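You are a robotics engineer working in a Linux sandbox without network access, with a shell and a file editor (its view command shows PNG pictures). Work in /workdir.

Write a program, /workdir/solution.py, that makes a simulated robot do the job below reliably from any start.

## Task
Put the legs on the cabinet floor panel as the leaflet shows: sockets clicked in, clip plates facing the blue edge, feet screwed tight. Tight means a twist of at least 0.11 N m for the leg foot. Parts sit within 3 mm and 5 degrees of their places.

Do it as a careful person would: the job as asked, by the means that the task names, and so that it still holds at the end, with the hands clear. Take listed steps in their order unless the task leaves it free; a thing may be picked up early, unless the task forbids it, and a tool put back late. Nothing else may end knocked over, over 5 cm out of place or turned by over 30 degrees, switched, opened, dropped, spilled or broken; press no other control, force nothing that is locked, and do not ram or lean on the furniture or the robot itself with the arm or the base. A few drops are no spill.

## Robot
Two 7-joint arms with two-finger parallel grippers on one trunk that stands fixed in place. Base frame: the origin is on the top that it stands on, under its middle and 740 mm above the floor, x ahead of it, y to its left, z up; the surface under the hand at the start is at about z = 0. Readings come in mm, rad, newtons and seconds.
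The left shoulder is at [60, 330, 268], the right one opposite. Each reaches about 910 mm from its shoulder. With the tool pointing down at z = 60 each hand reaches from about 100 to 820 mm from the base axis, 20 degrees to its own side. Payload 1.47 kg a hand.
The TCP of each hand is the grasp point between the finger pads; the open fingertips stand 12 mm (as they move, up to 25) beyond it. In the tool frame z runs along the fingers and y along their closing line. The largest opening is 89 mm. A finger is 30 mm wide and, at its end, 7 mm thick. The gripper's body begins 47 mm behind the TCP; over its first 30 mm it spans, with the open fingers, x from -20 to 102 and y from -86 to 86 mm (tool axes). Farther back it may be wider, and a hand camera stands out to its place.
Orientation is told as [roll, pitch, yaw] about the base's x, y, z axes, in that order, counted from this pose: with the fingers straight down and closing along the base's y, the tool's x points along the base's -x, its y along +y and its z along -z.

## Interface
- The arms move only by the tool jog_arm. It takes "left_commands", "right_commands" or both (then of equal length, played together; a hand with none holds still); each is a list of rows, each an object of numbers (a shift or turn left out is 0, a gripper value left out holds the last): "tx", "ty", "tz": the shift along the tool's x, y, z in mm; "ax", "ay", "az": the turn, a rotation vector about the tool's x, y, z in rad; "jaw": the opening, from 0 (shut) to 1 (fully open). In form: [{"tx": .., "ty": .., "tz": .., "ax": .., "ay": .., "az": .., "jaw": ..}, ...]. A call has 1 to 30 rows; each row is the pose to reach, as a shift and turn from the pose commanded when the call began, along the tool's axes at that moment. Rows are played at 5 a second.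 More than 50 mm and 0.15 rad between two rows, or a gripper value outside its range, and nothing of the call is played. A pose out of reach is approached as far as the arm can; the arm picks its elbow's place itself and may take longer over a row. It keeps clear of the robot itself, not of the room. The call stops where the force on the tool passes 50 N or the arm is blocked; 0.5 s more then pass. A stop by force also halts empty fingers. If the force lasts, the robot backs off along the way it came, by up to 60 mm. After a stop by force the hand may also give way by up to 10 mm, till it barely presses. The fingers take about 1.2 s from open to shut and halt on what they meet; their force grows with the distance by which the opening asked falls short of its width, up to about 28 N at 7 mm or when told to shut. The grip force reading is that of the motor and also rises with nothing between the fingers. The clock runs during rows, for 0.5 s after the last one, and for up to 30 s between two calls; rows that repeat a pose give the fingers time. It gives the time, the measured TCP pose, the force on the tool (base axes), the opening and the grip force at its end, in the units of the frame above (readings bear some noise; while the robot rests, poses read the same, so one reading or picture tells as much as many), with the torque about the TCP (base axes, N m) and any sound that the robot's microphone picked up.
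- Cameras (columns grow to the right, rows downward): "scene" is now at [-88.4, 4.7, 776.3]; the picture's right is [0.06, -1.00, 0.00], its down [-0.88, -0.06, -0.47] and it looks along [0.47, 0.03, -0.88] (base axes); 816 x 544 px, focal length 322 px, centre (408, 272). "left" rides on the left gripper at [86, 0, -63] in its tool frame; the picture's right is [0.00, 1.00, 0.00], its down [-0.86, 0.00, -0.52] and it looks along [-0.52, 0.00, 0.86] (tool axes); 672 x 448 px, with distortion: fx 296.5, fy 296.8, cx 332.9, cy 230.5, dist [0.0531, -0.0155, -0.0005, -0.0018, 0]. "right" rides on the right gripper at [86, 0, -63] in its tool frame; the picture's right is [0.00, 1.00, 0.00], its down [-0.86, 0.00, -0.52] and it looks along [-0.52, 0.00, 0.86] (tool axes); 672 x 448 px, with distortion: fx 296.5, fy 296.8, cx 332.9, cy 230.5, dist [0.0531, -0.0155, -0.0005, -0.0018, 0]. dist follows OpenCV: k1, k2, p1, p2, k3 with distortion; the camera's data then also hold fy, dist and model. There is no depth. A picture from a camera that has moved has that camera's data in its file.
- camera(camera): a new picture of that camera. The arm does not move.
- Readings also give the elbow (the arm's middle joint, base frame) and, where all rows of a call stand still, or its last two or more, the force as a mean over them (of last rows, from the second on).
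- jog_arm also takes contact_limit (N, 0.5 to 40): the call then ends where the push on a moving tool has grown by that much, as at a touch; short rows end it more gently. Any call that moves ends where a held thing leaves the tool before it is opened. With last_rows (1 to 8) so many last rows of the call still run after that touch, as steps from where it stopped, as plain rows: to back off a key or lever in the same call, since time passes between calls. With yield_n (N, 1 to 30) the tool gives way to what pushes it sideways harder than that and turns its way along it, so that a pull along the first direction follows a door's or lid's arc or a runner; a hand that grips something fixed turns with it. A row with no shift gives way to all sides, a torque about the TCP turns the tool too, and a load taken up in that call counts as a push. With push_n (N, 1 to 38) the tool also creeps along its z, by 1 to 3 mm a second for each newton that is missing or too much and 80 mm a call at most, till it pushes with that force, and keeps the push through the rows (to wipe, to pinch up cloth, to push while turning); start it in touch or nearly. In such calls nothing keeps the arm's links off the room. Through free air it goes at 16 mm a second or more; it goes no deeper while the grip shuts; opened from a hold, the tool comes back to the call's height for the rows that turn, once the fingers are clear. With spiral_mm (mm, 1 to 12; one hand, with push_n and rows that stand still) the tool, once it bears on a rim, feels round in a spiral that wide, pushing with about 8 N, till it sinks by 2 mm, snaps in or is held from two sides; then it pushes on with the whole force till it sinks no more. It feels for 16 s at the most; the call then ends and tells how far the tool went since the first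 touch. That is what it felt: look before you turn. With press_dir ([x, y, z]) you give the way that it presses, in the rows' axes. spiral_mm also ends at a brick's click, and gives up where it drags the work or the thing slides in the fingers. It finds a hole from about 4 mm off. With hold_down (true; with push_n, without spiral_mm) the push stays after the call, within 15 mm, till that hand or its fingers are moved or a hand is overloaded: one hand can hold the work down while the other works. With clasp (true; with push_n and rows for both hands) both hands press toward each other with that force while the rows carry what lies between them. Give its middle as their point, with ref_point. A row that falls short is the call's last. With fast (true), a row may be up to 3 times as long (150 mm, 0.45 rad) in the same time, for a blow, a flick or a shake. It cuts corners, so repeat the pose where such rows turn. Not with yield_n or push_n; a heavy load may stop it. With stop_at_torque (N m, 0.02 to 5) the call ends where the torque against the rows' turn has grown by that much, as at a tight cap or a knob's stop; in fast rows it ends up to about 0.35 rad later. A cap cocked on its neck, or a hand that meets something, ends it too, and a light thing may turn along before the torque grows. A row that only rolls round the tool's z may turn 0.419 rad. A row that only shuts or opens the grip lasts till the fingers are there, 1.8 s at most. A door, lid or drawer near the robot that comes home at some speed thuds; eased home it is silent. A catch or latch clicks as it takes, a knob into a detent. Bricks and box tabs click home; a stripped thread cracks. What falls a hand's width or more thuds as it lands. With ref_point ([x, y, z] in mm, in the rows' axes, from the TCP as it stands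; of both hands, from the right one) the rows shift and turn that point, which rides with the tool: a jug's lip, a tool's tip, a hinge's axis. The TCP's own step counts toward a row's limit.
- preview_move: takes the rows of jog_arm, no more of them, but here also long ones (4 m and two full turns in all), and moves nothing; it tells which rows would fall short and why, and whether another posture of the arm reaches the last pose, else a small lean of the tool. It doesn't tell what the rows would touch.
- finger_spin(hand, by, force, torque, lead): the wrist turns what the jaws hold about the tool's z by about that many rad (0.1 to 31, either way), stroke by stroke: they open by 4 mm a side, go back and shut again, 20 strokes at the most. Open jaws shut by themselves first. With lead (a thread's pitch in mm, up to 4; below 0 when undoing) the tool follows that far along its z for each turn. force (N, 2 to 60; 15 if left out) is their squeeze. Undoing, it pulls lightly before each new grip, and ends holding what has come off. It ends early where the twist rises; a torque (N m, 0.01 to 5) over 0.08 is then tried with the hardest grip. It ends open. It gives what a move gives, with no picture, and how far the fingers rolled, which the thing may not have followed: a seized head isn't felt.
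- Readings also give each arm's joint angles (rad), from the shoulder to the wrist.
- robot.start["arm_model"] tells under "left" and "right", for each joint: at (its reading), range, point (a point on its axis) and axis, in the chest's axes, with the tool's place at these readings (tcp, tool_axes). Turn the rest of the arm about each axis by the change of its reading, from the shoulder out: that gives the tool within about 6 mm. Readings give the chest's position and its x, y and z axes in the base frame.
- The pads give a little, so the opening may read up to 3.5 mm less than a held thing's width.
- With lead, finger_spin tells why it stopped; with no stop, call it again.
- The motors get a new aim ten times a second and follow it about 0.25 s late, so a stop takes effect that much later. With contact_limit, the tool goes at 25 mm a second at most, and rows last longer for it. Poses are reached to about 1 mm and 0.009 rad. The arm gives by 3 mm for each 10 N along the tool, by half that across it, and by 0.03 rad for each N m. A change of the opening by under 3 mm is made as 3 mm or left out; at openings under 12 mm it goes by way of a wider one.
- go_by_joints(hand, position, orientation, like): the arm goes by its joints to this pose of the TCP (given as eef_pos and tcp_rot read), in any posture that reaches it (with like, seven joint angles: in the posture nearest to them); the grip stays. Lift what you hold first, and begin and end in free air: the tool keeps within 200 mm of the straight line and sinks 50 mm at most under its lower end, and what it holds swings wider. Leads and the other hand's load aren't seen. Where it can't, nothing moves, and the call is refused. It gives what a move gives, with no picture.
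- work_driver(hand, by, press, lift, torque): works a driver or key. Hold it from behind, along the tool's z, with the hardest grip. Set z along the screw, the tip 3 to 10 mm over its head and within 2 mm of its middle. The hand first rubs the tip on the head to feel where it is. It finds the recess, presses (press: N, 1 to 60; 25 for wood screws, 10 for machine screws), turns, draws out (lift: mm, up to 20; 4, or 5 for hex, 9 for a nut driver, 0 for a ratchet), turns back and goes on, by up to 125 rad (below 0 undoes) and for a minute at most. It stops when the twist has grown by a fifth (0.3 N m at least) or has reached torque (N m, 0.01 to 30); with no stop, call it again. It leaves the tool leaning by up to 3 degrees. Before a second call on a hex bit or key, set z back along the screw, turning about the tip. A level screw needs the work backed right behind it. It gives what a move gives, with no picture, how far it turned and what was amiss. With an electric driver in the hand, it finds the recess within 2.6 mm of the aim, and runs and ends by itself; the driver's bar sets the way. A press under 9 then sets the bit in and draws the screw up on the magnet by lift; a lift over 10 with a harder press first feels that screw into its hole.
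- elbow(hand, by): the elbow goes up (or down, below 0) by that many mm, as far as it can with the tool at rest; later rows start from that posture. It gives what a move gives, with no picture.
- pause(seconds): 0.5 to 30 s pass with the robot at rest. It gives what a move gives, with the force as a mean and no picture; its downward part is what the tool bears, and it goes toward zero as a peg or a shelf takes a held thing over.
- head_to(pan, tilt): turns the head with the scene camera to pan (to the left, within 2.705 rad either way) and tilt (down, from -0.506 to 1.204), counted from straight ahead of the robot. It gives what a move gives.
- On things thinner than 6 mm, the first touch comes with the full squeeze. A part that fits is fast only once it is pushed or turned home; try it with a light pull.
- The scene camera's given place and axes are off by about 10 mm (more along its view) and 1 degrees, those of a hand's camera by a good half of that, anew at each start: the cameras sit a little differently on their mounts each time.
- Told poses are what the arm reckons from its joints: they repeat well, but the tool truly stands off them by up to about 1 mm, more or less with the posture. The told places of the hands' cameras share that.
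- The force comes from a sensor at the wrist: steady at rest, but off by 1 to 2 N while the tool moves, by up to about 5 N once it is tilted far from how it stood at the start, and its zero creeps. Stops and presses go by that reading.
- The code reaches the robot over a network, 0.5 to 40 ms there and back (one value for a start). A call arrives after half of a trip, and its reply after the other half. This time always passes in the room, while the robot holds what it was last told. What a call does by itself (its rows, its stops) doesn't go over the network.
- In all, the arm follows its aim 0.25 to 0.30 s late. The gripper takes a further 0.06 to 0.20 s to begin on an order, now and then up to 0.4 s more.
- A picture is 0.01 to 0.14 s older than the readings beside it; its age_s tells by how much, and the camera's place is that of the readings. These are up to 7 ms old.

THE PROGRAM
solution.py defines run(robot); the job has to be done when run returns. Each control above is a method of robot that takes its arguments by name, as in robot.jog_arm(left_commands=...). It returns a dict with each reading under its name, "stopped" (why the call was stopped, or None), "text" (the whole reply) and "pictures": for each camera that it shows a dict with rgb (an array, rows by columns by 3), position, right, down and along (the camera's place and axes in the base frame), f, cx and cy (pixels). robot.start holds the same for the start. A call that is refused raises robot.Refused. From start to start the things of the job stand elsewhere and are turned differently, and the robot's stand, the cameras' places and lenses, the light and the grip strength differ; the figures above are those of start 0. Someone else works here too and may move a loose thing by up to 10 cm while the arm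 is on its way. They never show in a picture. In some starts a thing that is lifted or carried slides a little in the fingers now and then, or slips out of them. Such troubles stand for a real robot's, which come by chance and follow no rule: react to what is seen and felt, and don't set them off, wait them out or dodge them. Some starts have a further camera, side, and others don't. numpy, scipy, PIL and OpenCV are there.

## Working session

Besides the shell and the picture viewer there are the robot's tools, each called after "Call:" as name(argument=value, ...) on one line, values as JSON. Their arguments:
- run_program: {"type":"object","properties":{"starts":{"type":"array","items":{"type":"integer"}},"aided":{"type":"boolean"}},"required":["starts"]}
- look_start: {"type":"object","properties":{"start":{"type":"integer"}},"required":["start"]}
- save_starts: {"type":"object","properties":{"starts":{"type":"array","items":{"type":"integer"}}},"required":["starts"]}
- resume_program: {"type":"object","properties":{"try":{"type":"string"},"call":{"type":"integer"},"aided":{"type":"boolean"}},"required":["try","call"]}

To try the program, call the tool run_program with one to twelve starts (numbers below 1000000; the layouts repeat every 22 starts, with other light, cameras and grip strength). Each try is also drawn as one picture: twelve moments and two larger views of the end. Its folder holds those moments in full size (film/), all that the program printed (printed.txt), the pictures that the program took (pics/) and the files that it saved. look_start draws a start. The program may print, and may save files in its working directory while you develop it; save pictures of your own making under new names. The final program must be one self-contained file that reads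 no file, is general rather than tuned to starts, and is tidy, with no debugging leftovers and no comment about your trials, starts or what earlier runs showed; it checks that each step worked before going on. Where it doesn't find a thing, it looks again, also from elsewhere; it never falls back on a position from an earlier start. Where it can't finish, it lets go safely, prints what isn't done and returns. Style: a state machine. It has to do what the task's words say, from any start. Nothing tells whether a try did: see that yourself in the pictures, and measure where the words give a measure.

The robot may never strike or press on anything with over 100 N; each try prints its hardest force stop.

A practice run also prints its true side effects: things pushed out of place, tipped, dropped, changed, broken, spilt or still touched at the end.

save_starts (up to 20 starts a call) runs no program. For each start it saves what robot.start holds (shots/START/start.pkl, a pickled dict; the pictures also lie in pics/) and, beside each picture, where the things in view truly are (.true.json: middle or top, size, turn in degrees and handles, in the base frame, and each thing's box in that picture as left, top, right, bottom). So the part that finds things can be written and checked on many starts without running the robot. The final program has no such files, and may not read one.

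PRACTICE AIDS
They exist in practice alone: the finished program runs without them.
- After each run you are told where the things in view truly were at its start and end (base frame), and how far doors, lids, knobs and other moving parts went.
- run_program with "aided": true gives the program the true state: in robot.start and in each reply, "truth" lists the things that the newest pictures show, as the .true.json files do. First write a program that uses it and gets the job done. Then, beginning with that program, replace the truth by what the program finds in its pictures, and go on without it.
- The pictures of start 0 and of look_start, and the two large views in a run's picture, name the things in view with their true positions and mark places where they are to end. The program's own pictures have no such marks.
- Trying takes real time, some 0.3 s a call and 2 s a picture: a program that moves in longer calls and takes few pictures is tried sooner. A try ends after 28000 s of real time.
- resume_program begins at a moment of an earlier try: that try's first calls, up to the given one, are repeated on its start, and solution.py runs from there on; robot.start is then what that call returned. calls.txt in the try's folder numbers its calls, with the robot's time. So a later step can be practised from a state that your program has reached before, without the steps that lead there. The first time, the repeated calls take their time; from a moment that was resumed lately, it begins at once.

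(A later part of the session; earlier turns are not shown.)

```bash
cd /workdir; cd runs/023_start0; wc debug.txt; sed -n '1,130p' debug.txt | cut -c1-200
```

```text
  1038  18718 112964 debug.txt
== survey cpu0
   1 t1 l jog_ 3  [414.8, 204.4, 349.9] [0.0, 0.0, 0.0] F[0.3, -0.4, 0.0] T[0.05, 0.05, -0.01] op88.8 q[0.7, -0.4, -0.3, 2.0, -0.1, 1.5, -2.7]  
   2 t5 l go_b   [294.2, 464.7, 350.1] [-0.1, 0.2, -149.9] F[0.1, -0.6, 0.4] T[0.09, 0.01, -0.02] op88.8 q[-0.5, -0.7, -0.0, 2.3, -0.0, 1.6, 0.0]  
   3 t6 r jog_ 1  [364.7, -143.1, 349.8] [0.0, 0.0, 0.0] F[-0.1, 0.4, 0.3] T[-0.05, -0.02, -0.01] op88.8 q[1.1, -0.4, -0.4, 2.1, -0.2, 1.5, -2.4]  
   4 t9 r go_b   [293.2, -465.0, 350.0] [0.0, 0.0, 150.0] F[-0.3, 0.4, -0.1] T[-0.05, -0.03, 0.0] op88.8 q[-0.5, -0.7, -0.0, 2.3, -0.0, 1.6, 0.0]  
   5 t10 l go_b   [329.8, 518.9, 400.1] [0.1, 28.1, -144.9] F[0.2, -0.1, 0.1] T[-0.05, 0.03, 0.04] op88.8 q[-0.6, -0.9, 0.0, 2.4, 0.0, 1.1, 0.0]  
   6 look
   7 t12 l go_b   [388.8, 301.0, 400.5] [-0.2, 27.9, 174.8] F[0.4, 0.0, -0.2] T[-0.04, 0.02, -0.01] op88.8 q[0.1, -0.9, 0.0, 2.4, -0.0, 1.1, -0.0]  
   8 look
   9 t14 l go_b   [292.6, 96.1, 400.3] [-0.1, 27.8, 134.9] F[0.7, -0.1, 0.2] T[0.01, 0.08, -0.04] op88.8 q[0.8, -0.9, 0.0, 2.4, 0.0, 1.1, 0.0]  
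   10 look
   11 t15 l go_b   [116.7, 4.7, 400.3] [-0.2, 27.8, 99.9] F[0.1, 0.7, 0.2] T[-0.05, 0.02, -0.06] op88.8 q[1.4, -0.9, 0.0, 2.4, 0.0, 1.1, -0.0]  
   12 look
   13 t18 l go_b   [293.7, 465.5, 349.9] [0.1, 0.2, -150.0] F[0.3, -0.5, -0.2] T[0.07, 0.04, 0.0] op88.8 q[-0.5, -0.7, -0.0, 2.3, -0.0, 1.6, 0.0]  
   14 look
   15 t19 r go_b   [330.1, -519.9, 400.2] [-0.2, 27.9, 144.8] F[0.1, 0.3, -0.1] T[-0.03, 0.0, -0.02] op88.8 q[-0.6, -0.9, -0.0, 2.4, 0.0, 1.1, -0.0]  
   16 look
   17 t21 r go_b   [388.5, -300.5, 399.5] [0.1, 27.8, -175.0] F[0.1, -0.1, 0.1] T[0.0, 0.03, 0.01] op88.8 q[0.1, -0.9, 0.0, 2.4, 0.0, 1.1, 0.0]  
   18 look
   19 t22 r go_b   [293.4, -96.8, 399.6] [0.0, 28.0, -134.9] F[0.3, -0.5, 0.4] T[0.01, 0.05, 0.03] op88.8 q[0.8, -0.9, -0.0, 2.4, 0.0, 1.1, -0.0]  
   20 look
   21 t24 r go_b   [117.0, -4.5, 399.4] [0.0, 27.8, -100.0] F[0.1, 0.0, 0.1] T[-0.01, 0.02, 0.01] op88.8 q[1.4, -0.9, 0.0, 2.4, 0.0, 1.1, -0.0]  
   22 look
   23 t27 r go_b   [293.9, -465.3, 349.7] [0.0, 0.0, 150.0] F[-0.1, -0.1, 0.2] T[0.02, -0.02, 0.0] op88.8 q[-0.5, -0.7, -0.0, 2.3, -0.0, 1.6, 0.0]  
   24 look
== calibrate_closely cpu7
   25 t37 l jog_ 14  [319.5, 69.4, 200.4] [0.2, -0.2, -179.9] F[0.5, 0.2, 0.0] T[-0.01, 0.08, 0.01] op88.8 q[-0.0, -0.4, 0.8, 2.4, 0.3, 1.1, 0.5]  
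   26 look
   27 t41 l jog_ 17  [360.5, 9.1, 200.1] [-0.1, 0.2, -90.0] F[0.4, -0.4, -0.1] T[0.05, 0.06, 0.0] op88.8 q[-0.6, -0.3, 1.3, 2.2, 0.3, 1.1, 2.1]  
   28 look
   29 t45 l jog_ 18  [364.6, 79.9, 202.4] [0.1, 0.3, 168.0] F[0.2, -0.2, 0.0] T[0.03, 0.03, 0.0] op88.8 q[-0.1, -0.3, 0.8, 2.4, 0.3, 1.0, 0.3]  
   30 t48 l jog_ 14  [360.8, 129.3, 200.4] [-0.1, -0.1, 90.0] F[0.7, -0.1, -0.1] T[0.0, 0.1, 0.0] op88.8 q[0.1, -0.4, 0.5, 2.5, 0.2, 1.0, -1.1]  
   31 look
   32 t51 l jog_ 10  [373.3, 83.6, 199.9] [0.2, 0.1, 45.0] F[0.3, 0.0, -0.2] T[0.0, 0.04, 0.01] op88.8 q[0.2, -0.2, 0.4, 2.3, 0.1, 1.0, -1.8]  
   33 look
   34 t52 l jog_ 1  [373.5, 83.7, 200.1] [0.2, 0.1, 45.1] F[0.4, 0.1, -0.2] T[-0.02, 0.07, 0.01] op88.8 q[0.2, -0.2, 0.4, 2.3, 0.1, 1.0, -1.8]  
   35 t56 l jog_ 18  [382.9, 356.6, 284.1] [0.1, 0.2, 149.1] F[0.4, -0.4, 0.0] T[0.06, 0.07, 0.0] op88.8 q[-0.3, -0.5, 0.2, 2.4, 0.1, 1.3, -0.7]  
   36 t59 l jog_ 11  [295.1, 465.7, 320.2] [-0.2, 0.1, -150.2] F[0.3, -0.1, 0.2] T[0.0, 0.04, 0.01] op88.8 q[-0.7, -0.7, 0.1, 2.4, 0.1, 1.5, -0.1]  
   37 t60 l go_b   [293.5, 465.4, 350.4] [-0.2, 0.1, -150.3] F[0.1, -0.1, -0.2] T[0.02, 0.04, 0.02] op88.8 q[-0.5, -0.7, -0.0, 2.3, -0.0, 1.6, 0.0]  
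   38 t64 r jog_ 18  [350.1, 35.3, 213.6] [0.2, -0.2, 177.9] F[0.2, -0.1, 0.1] T[0.01, 0.02, 0.0] op88.8 q[0.0, 0.0, 0.9, 2.1, -0.0, 1.1, 0.9]  
   39 t65 r jog_ 3  [320.1, 68.9, 199.6] [-0.2, 0.1, -179.8] F[-0.1, 0.3, 0.5] T[-0.05, -0.01, -0.01] op88.8 q[0.1, 0.1, 0.9, 2.1, -0.1, 1.0, 1.0]  
   40 look
   41 t69 r jog_ 17  [359.9, 9.0, 200.0] [0.0, 0.1, -89.9] F[-0.3, 0.4, 0.2] T[-0.07, -0.05, 0.0] op88.8 q[0.0, -0.0, 0.8, 2.2, 0.0, 1.0, -0.8]  
   42 look
   43 t74 r jog_ 18  [364.2, 77.7, 203.3] [0.3, 0.1, 168.1] F[-0.3, 0.2, 0.3] T[-0.02, -0.05, 0.0] op88.8 q[0.2, 0.2, 0.8, 1.9, -0.2, 1.1, 1.3]  
   44 t77 r jog_ 14  [360.1, 129.9, 199.9] [-0.1, 0.0, 89.8] F[0.0, 0.1, 0.4] T[-0.01, 0.0, 0.0] op88.8 q[0.5, 0.3, 0.6, 1.8, -0.2, 1.1, 2.7]  
   45 look
   46 t81 r jog_ 18  [367.7, 101.5, 201.0] [-0.1, 0.3, 176.8] F[-0.2, 0.1, 0.2] T[-0.01, -0.03, 0.01] op88.8 q[0.2, 0.3, 0.9, 1.8, -0.3, 1.1, 1.2]  
   47 t86 r jog_ 18  [372.7, 69.7, 200.6] [-0.3, 0.0, -90.9] F[-0.1, 0.2, 0.3] T[-0.03, 0.0, 0.0] op88.8 q[-0.2, 0.4, 1.2, 1.9, -0.4, 1.1, -0.4]  
   48 t88 r jog_ 10  [373.6, 55.6, 199.8] [0.2, -0.1, -45.1] F[-0.1, 0.0, 0.3] T[0.0, 0.0, 0.0] op88.8 q[-0.3, 0.5, 1.4, 2.0, -0.5, 1.1, -1.1]  
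   49 look
   50 t92 r jog_ 17  [373.9, 83.9, 200.1] [-0.1, 0.2, 44.9] F[0.0, 0.2, 0.2] T[-0.03, 0.0, 0.0] op88.8 q[-0.2, 0.8, 1.5, 1.8, -0.8, 1.4, -2.4]  
   51 look
   52 t93 r jog_ 1  [373.8, 83.9, 200.1] [-0.1, 0.2, 44.9] F[-0.2, 0.1, 0.2] T[-0.03, -0.03, -0.01] op88.8 q[-0.2, 0.8, 1.5, 1.8, -0.8, 1.4, -2.4]  
   53 t97 r jog_ 18  [457.1, -244.6, 268.4] [-2.9, -10.0, -76.2] F[0.1, 0.1, 0.2] T[-0.02, 0.03, 0.01] op88.8 q[-1.5, 0.5, 2.0, 2.1, -0.6, 1.5, -1.1]  
   54 t101 r jog_ 18  [329.9, -445.8, 317.1] [3.0, -1.1, 171.9] F[-0.1, 0.1, 0.1] T[-0.02, -0.01, 0.01] op88.8 q[-2.5, 0.9, 2.5, 2.3, -0.5, 1.7, 0.3] stopped in row 18 (right hand): the arm was blocke
PRINT Setback: the right arm did not arrive: stopped in row 18 (right hand): the arm was blocked (forearm on something outside); the commanded pose is now the measured one
== recover cpu8
== choose cpu8
  loose [('f', 162.0, 392.0, 1.0), ('f', 451.0, 576.0, 1.0), ('l', 295.0, 475.0, 1.0), ('l', 417.0, 344.0, 1.0), ('s', 432.0, 454.0, 0.9), ('c', 548.0, 403.0, 0.8), ('s', 197.0, -154.0, 1.0), ('l', 45
== pick cpu8 left socket [197.3, -154.0, 0.0] hole 0 lean 0 room 17 op 60
   55 t103 l jog_ 1  [293.8, 465.1, 350.6] [-0.2, 0.1, -150.3] F[0.1, 0.2, 0.0] T[-0.03, 0.04, 0.01] op60.0 q[-0.5, -0.7, -0.0, 2.3, -0.0, 1.6, 0.0]  
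   56 t108 l jog_ 18  [354.7, -28.4, 208.7] [-0.1, 0.1, 109.5] F[0.4, -0.2, 0.1] T[0.02, 0.07, -0.01] op60.0 q[0.2, 0.0, 0.6, 2.1, 0.0, 1.0, -0.3]  
   57 t111 l jog_ 10  [197.6, -153.2, 141.8] [0.3, -0.1, 80.1] F[0.3, 0.2, 0.0] T[-0.03, 0.06, 0.0] op60.0 q[0.5, 0.3, 0.8, 2.0, -0.3, 0.9, -0.2]  
   58 look
   59 t113 l jog_ 3  [197.4, -164.6, 65.8] [-0.2, 0.1, 80.0] F[0.7, 0.0, 0.1] T[0.01, 0.1, 0.0] op60.0 q[0.6, 0.5, 0.7, 2.0, -0.5, 0.8, -0.1]  
   60 look
   61 t114 l jog_ 2  [197.6, -168.3, 66.1] [-0.2, 0.1, 80.0] F[0.4, 0.1, -0.1] T[-0.02, 0.05, -0.01] op60.0 q[0.6, 0.5, 0.7, 2.0, -0.5, 0.8, -0.1]  
   62 t115 l jog_ 2  [197.7, -168.4, 66.0] [0.4, -0.2, 80.0] F[0.5, -0.2, -0.2] T[0.04, 0.08, 0.0] op60.0 q[0.6, 0.5, 0.7, 2.0, -0.5, 0.8, -0.1]  
   63 t116 l jog_ 2  [198.7, -166.8, 65.7] [-0.2, 0.1, 80.1] F[0.7, 0.3, 0.0] T[-0.03, 0.11, 0.0] op60.0 q[0.6, 0.5, 0.7, 2.0, -0.5, 0.8, -0.1]  
   64 t118 l jog_ 7 {'contact_limit': 6} [197.3, -168.3, 41.5] [-0.2, 0.1, 80.1] F[0.7, 0.3, 0.1] T[-0.05, 0.11, 0.0] op60.0 q[0.7, 0.5, 0.7, 2.0, -0.5, 0.7, -0.1]  
   65 t120 l jog_ 1  [197.3, -168.2, 41.5] [-0.2, 0.1, 79.7] F[0.8, 0.3, 0.1] T[-0.04, 0.12, 0.0] op45.2 q[0.7, 0.5, 0.7, 2.0, -0.5, 0.7, -0.1]  
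   66 t121 l jog_ 5  [198.3, -167.8, 141.8] [0.4, -0.2, 80.1] F[0.1, 0.3, -0.9] T[-0.06, 0.02, 0.0] op45.2 q[0.5, 0.4, 0.8, 2.0, -0.3, 1.0, -0.2]  
   67 look
  fit socket s0.88 sp0.5 in tool [-1.01, 0.24, 42.28] ax[0.0, -0.2] yaw-100.3 moved [-0.2, 0.5, -0.8] [-0.1, 0.0, -0.0]
  fit socket s0.92 sp3 in tool [-1.41, 0.45, 42.74] ax[-0.1, -0.2] yaw-100.3 moved [-0.1, 0.4, -0.5] [-0.1, 0.0, -0.0]
== aim cpu10
   68 t126 l jog_ 18  [275.8, 208.9, 134.9] [-0.1, 0.1, 170.6] F[0.5, -0.3, -0.5] T[0.04, 0.08, 0.01] op45.2 q[0.1, -0.8, 0.4, 2.9, 0.4, 1.0, 0.1]  
   69 look
  fit socket s0.97 sp0.5 in tool [-1.28, 0.56, 42.79] ax[-0.1, -0.2] yaw170.8 moved [0.3, 0.3, -0.5] [0.0, 0.1, -0.0]
  fit socket s0.97 sp3 in tool [-1.34, 0.72, 42.92] ax[-0.2, -0.2] yaw170.8 moved [0.1, 0.1, -0.1] [0.0, 0.2, -0.0]
  panel [0.94, -0.71, 0.97] 0.01
== insert cpu11
   70 t127 l jog_ 5  [277.5, 209.6, 67.1] [-0.1, -0.2, 171.1] F[0.4, 0.0, -0.2] T[0.0, 0.06, 0.0] op45.2 q[0.1, -0.5, 0.5, 3.0, 0.4, 0.6, 0.1]  
   71 t128 l jog_ 2  [277.2, 208.7, 66.9] [-0.2, 0.3, 170.6] F[0.2, 0.1, -0.1] T[-0.01, 0.03, -0.01] op45.2 q[0.1, -0.5, 0.5, 3.0, 0.4, 0.6, 0.1]  
   72 t129 l jog_ 2  [277.3, 208.8, 66.7] [-0.1, -0.2, 171.1] F[0.6, -0.2, -0.4] T[0.03, 0.09, -0.01] op45.2 q[0.1, -0.5, 0.5, 3.0, 0.4, 0.6, 0.1]  
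   73 t131 l jog_ 11 {'contact_limit': 4} [277.7, 209.5, 60.4] [-0.6, -0.3, 170.6] F[-0.3, 0.2, 0.3] T[-0.04, 0.03, 0.0] op45.2 q[0.1, -0.5, 0.5, 3.0, 0.4, 0.6, 0.1] stopped in row 9 (left hand): the 
   74 t133 l jog_ 3  [277.6, 209.4, 60.2] [-0.6, -0.3, 170.6] F[-3.2, 0.8, 6.0] T[0.05, 0.04, 0.01] op45.2 q[0.1, -0.5, 0.5, 3.0, 0.4, 0.6, 0.1]  
   75 t133 l jog_ 1  [277.5, 209.3, 65.2] [-0.6, -0.3, 170.6] F[0.5, 0.0, -0.2] T[0.01, 0.09, -0.01] op45.2 q[0.1, -0.5, 0.5, 3.0, 0.4, 0.6, 0.1]  
   76 t134 l jog_ 2  [276.2, 209.2, 66.3] [-0.1, -0.2, 170.6] F[0.3, 0.0, -0.4] T[0.0, 0.04, -0.01] op45.2 q[0.1, -0.5, 0.5, 3.0, 0.4, 0.6, 0.1]  
   77 t135 l jog_ 2  [275.9, 209.3, 67.2] [-0.2, 0.3, 171.1] F[0.5, 0.1, -0.5] T[-0.01, 0.07, -0.01] op45.2 q[0.1, -0.5, 0.5, 3.0, 0.4, 0.6, 0.1]  
   78 t136 l jog_ 2  [277.1, 208.2, 67.0] [-0.1, -0.2, 170.6] F[0.3, -0.2, 0.0] T[0.04, 0.05, -0.01] op45.2 q[0.1, -0.5, 0.5, 3.0, 0.4, 0.6, 0.1]  
   79 t139 l jog_ 12 {'contact_limit': 4} [276.4, 209.3, 55.5] [-0.1, -0.2, 170.6] F[0.3, -0.2, -0.5] T[0.02, 0.05, -0.01] op45.2 q[0.1, -0.5, 0.5, 3.0, 0.4, 0.6, 0.1]  
   80 t141 l jog_ 5 {'contact_limit': 4} [276.2, 209.3, 51.1] [-0.2, 0.2, 171.1] F[0.2, 0.5, 1.3] T[-0.04, 0.1, 0.0] op45.2 q[0.1, -0.4, 0.5, 3.0, 0.4, 0.5, 0.1]  
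== click cpu11
   81 t143 l jog_ 8 {'push_n': 30, 'press_dir': [-0.0029999955000020243, 0.003999971333403366, 0.9999875000500416]} [276.0, 209.5, 49.8] [-0.3, -0.1, 171.1] F[-10.9, 6.5, 29.1] T[0.06, 0.28, -0.01] op
== let_go cpu11
   82 t144 l jog_ 1  [275.9, 209.6, 49.8] [-0.3, 0.0, 171.1] F[-1.4, 0.5, 3.8] T[0.0, 0.11, -0.01] op45.2 q[0.1, -0.4, 0.5, 3.0, 0.4, 0.5, 0.1]  
   83 t144 l jog_ 1  [275.9, 209.6, 49.8] [-0.3, 0.0, 171.1] F[0.2, 0.0, 0.4] T[-0.01, 0.06, -0.02] op45.2 q[0.1, -0.4, 0.5, 3.0, 0.4, 0.5, 0.1]  
   84 t146 l jog_ 1  [275.9, 209.6, 49.7] [-0.3, 0.0, 171.1] F[0.4, 0.1, 0.3] T[-0.02, 0.06, -0.01] op53.2 q[0.1, -0.4, 0.5, 3.0, 0.4, 0.5, 0.1]  
== check cpu11
   85 t146 l jog_ 1  [276.0, 209.3, 79.3] [-0.3, 0.1, 171.0] F[0.4, 0.4, -0.1] T[-0.05, 0.07, 0.0] op53.2 q[0.1, -0.6, 0.5, 3.0, 0.4, 0.7, 0.1]  
   86 t147 l jog_ 3  [275.8, 209.0, 140.2] [-0.3, 0.1, 171.1] F[0.7, 0.0, 0.5] T[0.0, 0.1, 0.0] op53.2 q[0.1, -0.8, 0.4, 2.9, 0.3, 1.0, 0.1]  
   87 look
  panel [0.18, -0.25, -0.11] -0.01
  fit socket s1.00 sp0.4 in tool [-1.32, 0.51, 133.35] ax[-0.0, -0.3] yaw171.1 moved [0.4, -0.1, -1.5] [0.0, 0.2, 0.0]
== choose cpu11
  loose [('f', 162.0, 392.0, 1.0), ('f', 451.0, 576.0, 1.0), ('l', 295.0, 475.0, 1.0), ('l', 417.0, 344.0, 1.0), ('s', 432.0, 454.0, 0.9), ('c', 548.0, 403.0, 0.8), ('l', 450.0, -148.0, 1.0), ('f', 23
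== pick cpu11 left socket [431.7, 454.2, 0.0] hole 2 lean 0 room 17 op 60
   88 t149 l jog_ 1  [275.9, 209.0, 140.0] [-0.3, 0.1, 171.1] F[0.6, 0.1, 0.2] T[-0.02, 0.08, 0.0] op60.0 q[0.1, -0.8, 0.4, 2.9, 0.3, 1.0, 0.1]  
   89 t152 l jog_ 12  [432.0, 454.4, 141.9] [0.0, 0.2, -160.0] F[0.4, 0.5, 0.2] T[-0.06, 0.06, 0.01] op60.0 q[-0.4, -0.1, 0.1, 2.5, 0.0, 0.8, 0.0]  
   90 look
   91 t153 l jog_ 3  [431.7, 454.2, 65.1] [-0.1, -0.2, -160.1] F[-0.1, 0.1, 0.1] T[0.0, 0.01, 0.01] op60.0 q[-0.4, 0.0, 0.1, 2.5, -0.0, 0.6, 0.0]  
   92 look
   93 t154 l jog_ 2  [432.9, 454.5, 66.3] [-0.1, -0.1, -160.1] F[0.5, 0.2, 0.2] T[0.0, 0.08, 0.01] op60.0 q[-0.4, 0.0, 0.1, 2.5, -0.0, 0.6, 0.0]  
   94 t155 l jog_ 2  [432.7, 455.6, 65.4] [-0.1, -0.1, -160.1] F[0.4, 0.1, -0.1] T[0.0, 0.06, 0.0] op60.0 q[-0.4, 0.1, 0.1, 2.5, -0.0, 0.6, 0.0]  
   95 t156 l jog_ 2  [431.8, 453.9, 66.3] [0.1, 0.4, -159.6] F[0.4, 0.3, -0.2] T[-0.04, 0.07, -0.01] op60.0 q[-0.4, 0.0, 0.1, 2.5, -0.0, 0.6, 0.0]  
   96 t158 l jog_ 7 {'contact_limit': 6} [432.5, 454.3, 41.2] [-0.1, -0.2, -160.1] F[0.3, 0.2, 0.1] T[-0.04, 0.06, 0.0] op60.0 q[-0.4, 0.1, 0.1, 2.5, -0.0, 0.5, 0.0]  
   97 t160 l jog_ 1  [432.5, 454.4, 41.3] [0.0, -0.2, -160.1] F[0.6, 0.2, 0.2] T[-0.02, 0.1, 0.0] op45.2 q[-0.4, 0.1, 0.1, 2.5, -0.0, 0.5, 0.0]  
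   98 t162 l jog_ 5  [432.3, 455.5, 141.5] [0.0, -0.2, -160.0] F[-0.1, 0.1, -0.7] T[-0.01, -0.02, -0.01] op45.2 q[-0.4, -0.1, 0.1, 2.4, 0.0, 0.8, 0.0]  
   99 look
  fit socket s0.96 sp0.5 in tool [-0.34, 0.37, 41.98] ax[-0.3, 0.0] yaw19.9 moved [-0.4, -0.5, -0.7] [0.0, -0.1, -0.0]
  fit socket s1.00 sp3 in tool [-0.68, 0.64, 42.34] ax[-0.4, 0.0] yaw19.9 moved [-0.2, -0.4, -0.4] [0.0, -0.0, 0.0]
== aim cpu11
   100 t166 l jog_ 18  [302.9, 111.9, 310.7] [-0.5, 0.0, 105.9] F[0.2, -0.2, -0.5] T[0.03, 0.03, 0.0] op45.2 q[0.3, -0.6, 0.4, 2.3, 0.2, 1.4, -0.8]  
   101 t169 l jog_ 13  [444.7, 209.5, 136.2] [0.1, -0.3, 34.5] F[0.0, 0.2, 0.0] T[-0.03, 0.01, -0.01] op45.2 q[0.3, -0.1, 0.0, 2.4, -0.0, 0.8, -2.2]  
   102 look
  fit socket s0.96 sp0.5 in tool [-0.71, 0.32, 42.34] ax[-0.4, -0.0] yaw-55.9 moved [-0.2, 0.3, -0.4] [-0.1, -0.0, -0.0]
  fit socket s0.96 sp3 in tool [-0.67, 0.3, 42.38] ax[-0.7, -0.0] yaw-55.9 moved [0.0, -0.0, -0.0] [-0.2, -0.1, -0.0]
  panel [-1.09, -0.38, 2.56] 0.42
```

```bash
cd /workdir/runs/023_start0; grep -n "^==\|PRINT" debug.txt | cut -c1-90 | awk '{printf "%s | ", $0} NR%4==0{print ""}' | sed 's/cpu[0-9]*//g' | cut -c1-260 | tail -32
```

```text
59:== choose  | 61:== pick  left socket [197.3, -154.0, 0.0] hole 0 lean 0 room 17 op 60 | 77:== aim  | 83:== insert  | 
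95:== click  | 97:== let_go  | 101:== check  | 107:== choose  | 
109:== pick  left socket [431.7, 454.2, 0.0] hole 2 lean 0 room 17 op 60 | 124:== aim  | 131:== insert  | 143:== click  | 
145:== let_go  | 149:== check  | 155:== choose  | 161:== pick  right socket [548.5, -232.3, 0.0] hole 1 lean 0 room 17 op 60 | 
176:== aim  | 182:== insert  | 200:== click  | 202:== let_go  | 
205:== check  | 211:== choose  | 213:== search  | 237:== choose  | 
239:== pick  left socket [184.8, 303.3, 0.0] hole None lean 20 room 17 op 60 | 254:== put_down  | 264:== choose  | 266:== pick  left socket [360.0, 69.5, 19.0] hole 3 lean 0 room 17 op 60 | 
281:== aim  | 288:== insert  | 292:== click  | 294:== let_go  | 
299:== check  | 305:== choose  | 307:== pick  left leg [295.5, 475.1, 0.0] hole 0 lean 0 room 17 op 52 | 326:== aim  | 
334:== insert  | 340:== let_go  | 343:== check  | 349:== choose  | 
351:== pick  left leg [418.9, 346.9, 0.0] hole 2 lean 0 room 17 op 52 | 369:== aim  | 376:== insert  | 382:== let_go  | 
386:== check  | 392:== choose  | 394:== pick  left leg [443.5, -161.5, 0.0] hole 1 lean 0 room 17 op 52 | 412:== aim  | 
419:== insert  | 425:== let_go  | 428:== check  | 434:== choose  | 
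440:== pick  right leg [64.6, -203.2, 0.0] hole None lean 20 room 17 op 52 | 459:== put_down  | 469:== choose  | 471:== pick  right leg [360.0, 69.5, 19.0] hole 3 lean 0 room 17 op 52 | 
489:== aim  | 496:== insert  | 502:== let_go  | 506:== check  | 
512:== choose  | 514:== pick  right clip [391.5, -293.8, 0.0] hole 1 lean 0 room 17 op 62 | 521:== choose  | 526:== pick  left clip [549.1, 402.0, 0.0] hole 0 lean 0 room 17 op 62 | 
541:== aim  | 550:== insert  | 572:== let_go  | 574:== check  | 
580:== choose  | 582:== search  | 608:== choose  | 610:== pick  left clip [458.5, -255.7, 0.0] hole 1 lean 0 room 17 op 62 | 
626:== aim  | 634:== insert  | 644:== let_go  | 646:== check  | 
652:== choose  | 654:== pick  left foot [451.8, 576.3, 0.0] hole 0 lean 0 room 17 op 67 | 670:== aim  | 677:== insert  | 
683:== screw  | 694:PRINT Setback: the foot did not get tight | 695:== recover  | 699:== choose  | 
704:== pick  right foot [501.9, -387.9, 0.0] hole 1 lean 0 room 17 op 67 | 711:== choose  | 713:== pick  right foot [235.5, -417.4, 0.0] hole None lean 20 room 17 op 67 | 728:== put_down  | 
739:== choose  | 741:== pick  right foot [360.0, 69.5, 19.0] hole 1 lean 0 room 17 op 67 | 754:== aim  | 761:== insert  | 
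767:== screw  | 815:PRINT Setback: the foot did not get tight | 816:== recover  | 820:== choose  | 
826:== pick  left foot [162.8, 391.8, 0.0] hole None lean 20 room 17 op 67 | 833:== choose  | 835:== search  | 859:== choose  | 
861:== pick  right foot [502.1, -388.5, 0.0] hole 1 lean 0 room 17 op 67 | 868:== choose  | 873:== pick  left foot [161.8, 392.0, 0.0] hole None lean 20 room 17 op 67 | 880:== choose  | 
882:== search  | 906:== choose  | 908:== pick  right foot [501.9, -388.9, 0.0] hole 1 lean 0 room 17 op 67 | 915:== choose  | 
920:== pick  left foot [162.0, 392.0, 0.0] hole None lean 20 room 17 op 67 | 927:== choose  | 929:== search  | 953:== choose  | 
955:== pick  right foot [501.7, -388.8, 0.0] hole 1 lean 0 room 17 op 67 | 962:== choose  | 967:== pick  left foot [162.3, 392.0, 0.0] hole None lean 20 room 17 op 67 | 974:== choose  | 
976:== search  | 1000:== choose  | 1002:== pick  left foot [353.6, 251.8, 19.0] hole 0 lean 0 room 17 op 67 | 1007:== choose  | 
1012:== pick  right foot [502.2, -388.6, 0.0] hole 1 lean 0 room 17 op 67 | 1019:== choose  | 1024:== pick  left foot [161.9, 392.1, 0.0] hole None lean 20 room 17 op 67 | 1031:== choose  | 
1033:== search  | 1034:== finish  | 1038:PRINT Not done: foot 1, foot 2, foot 3, foot 4 | 
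```

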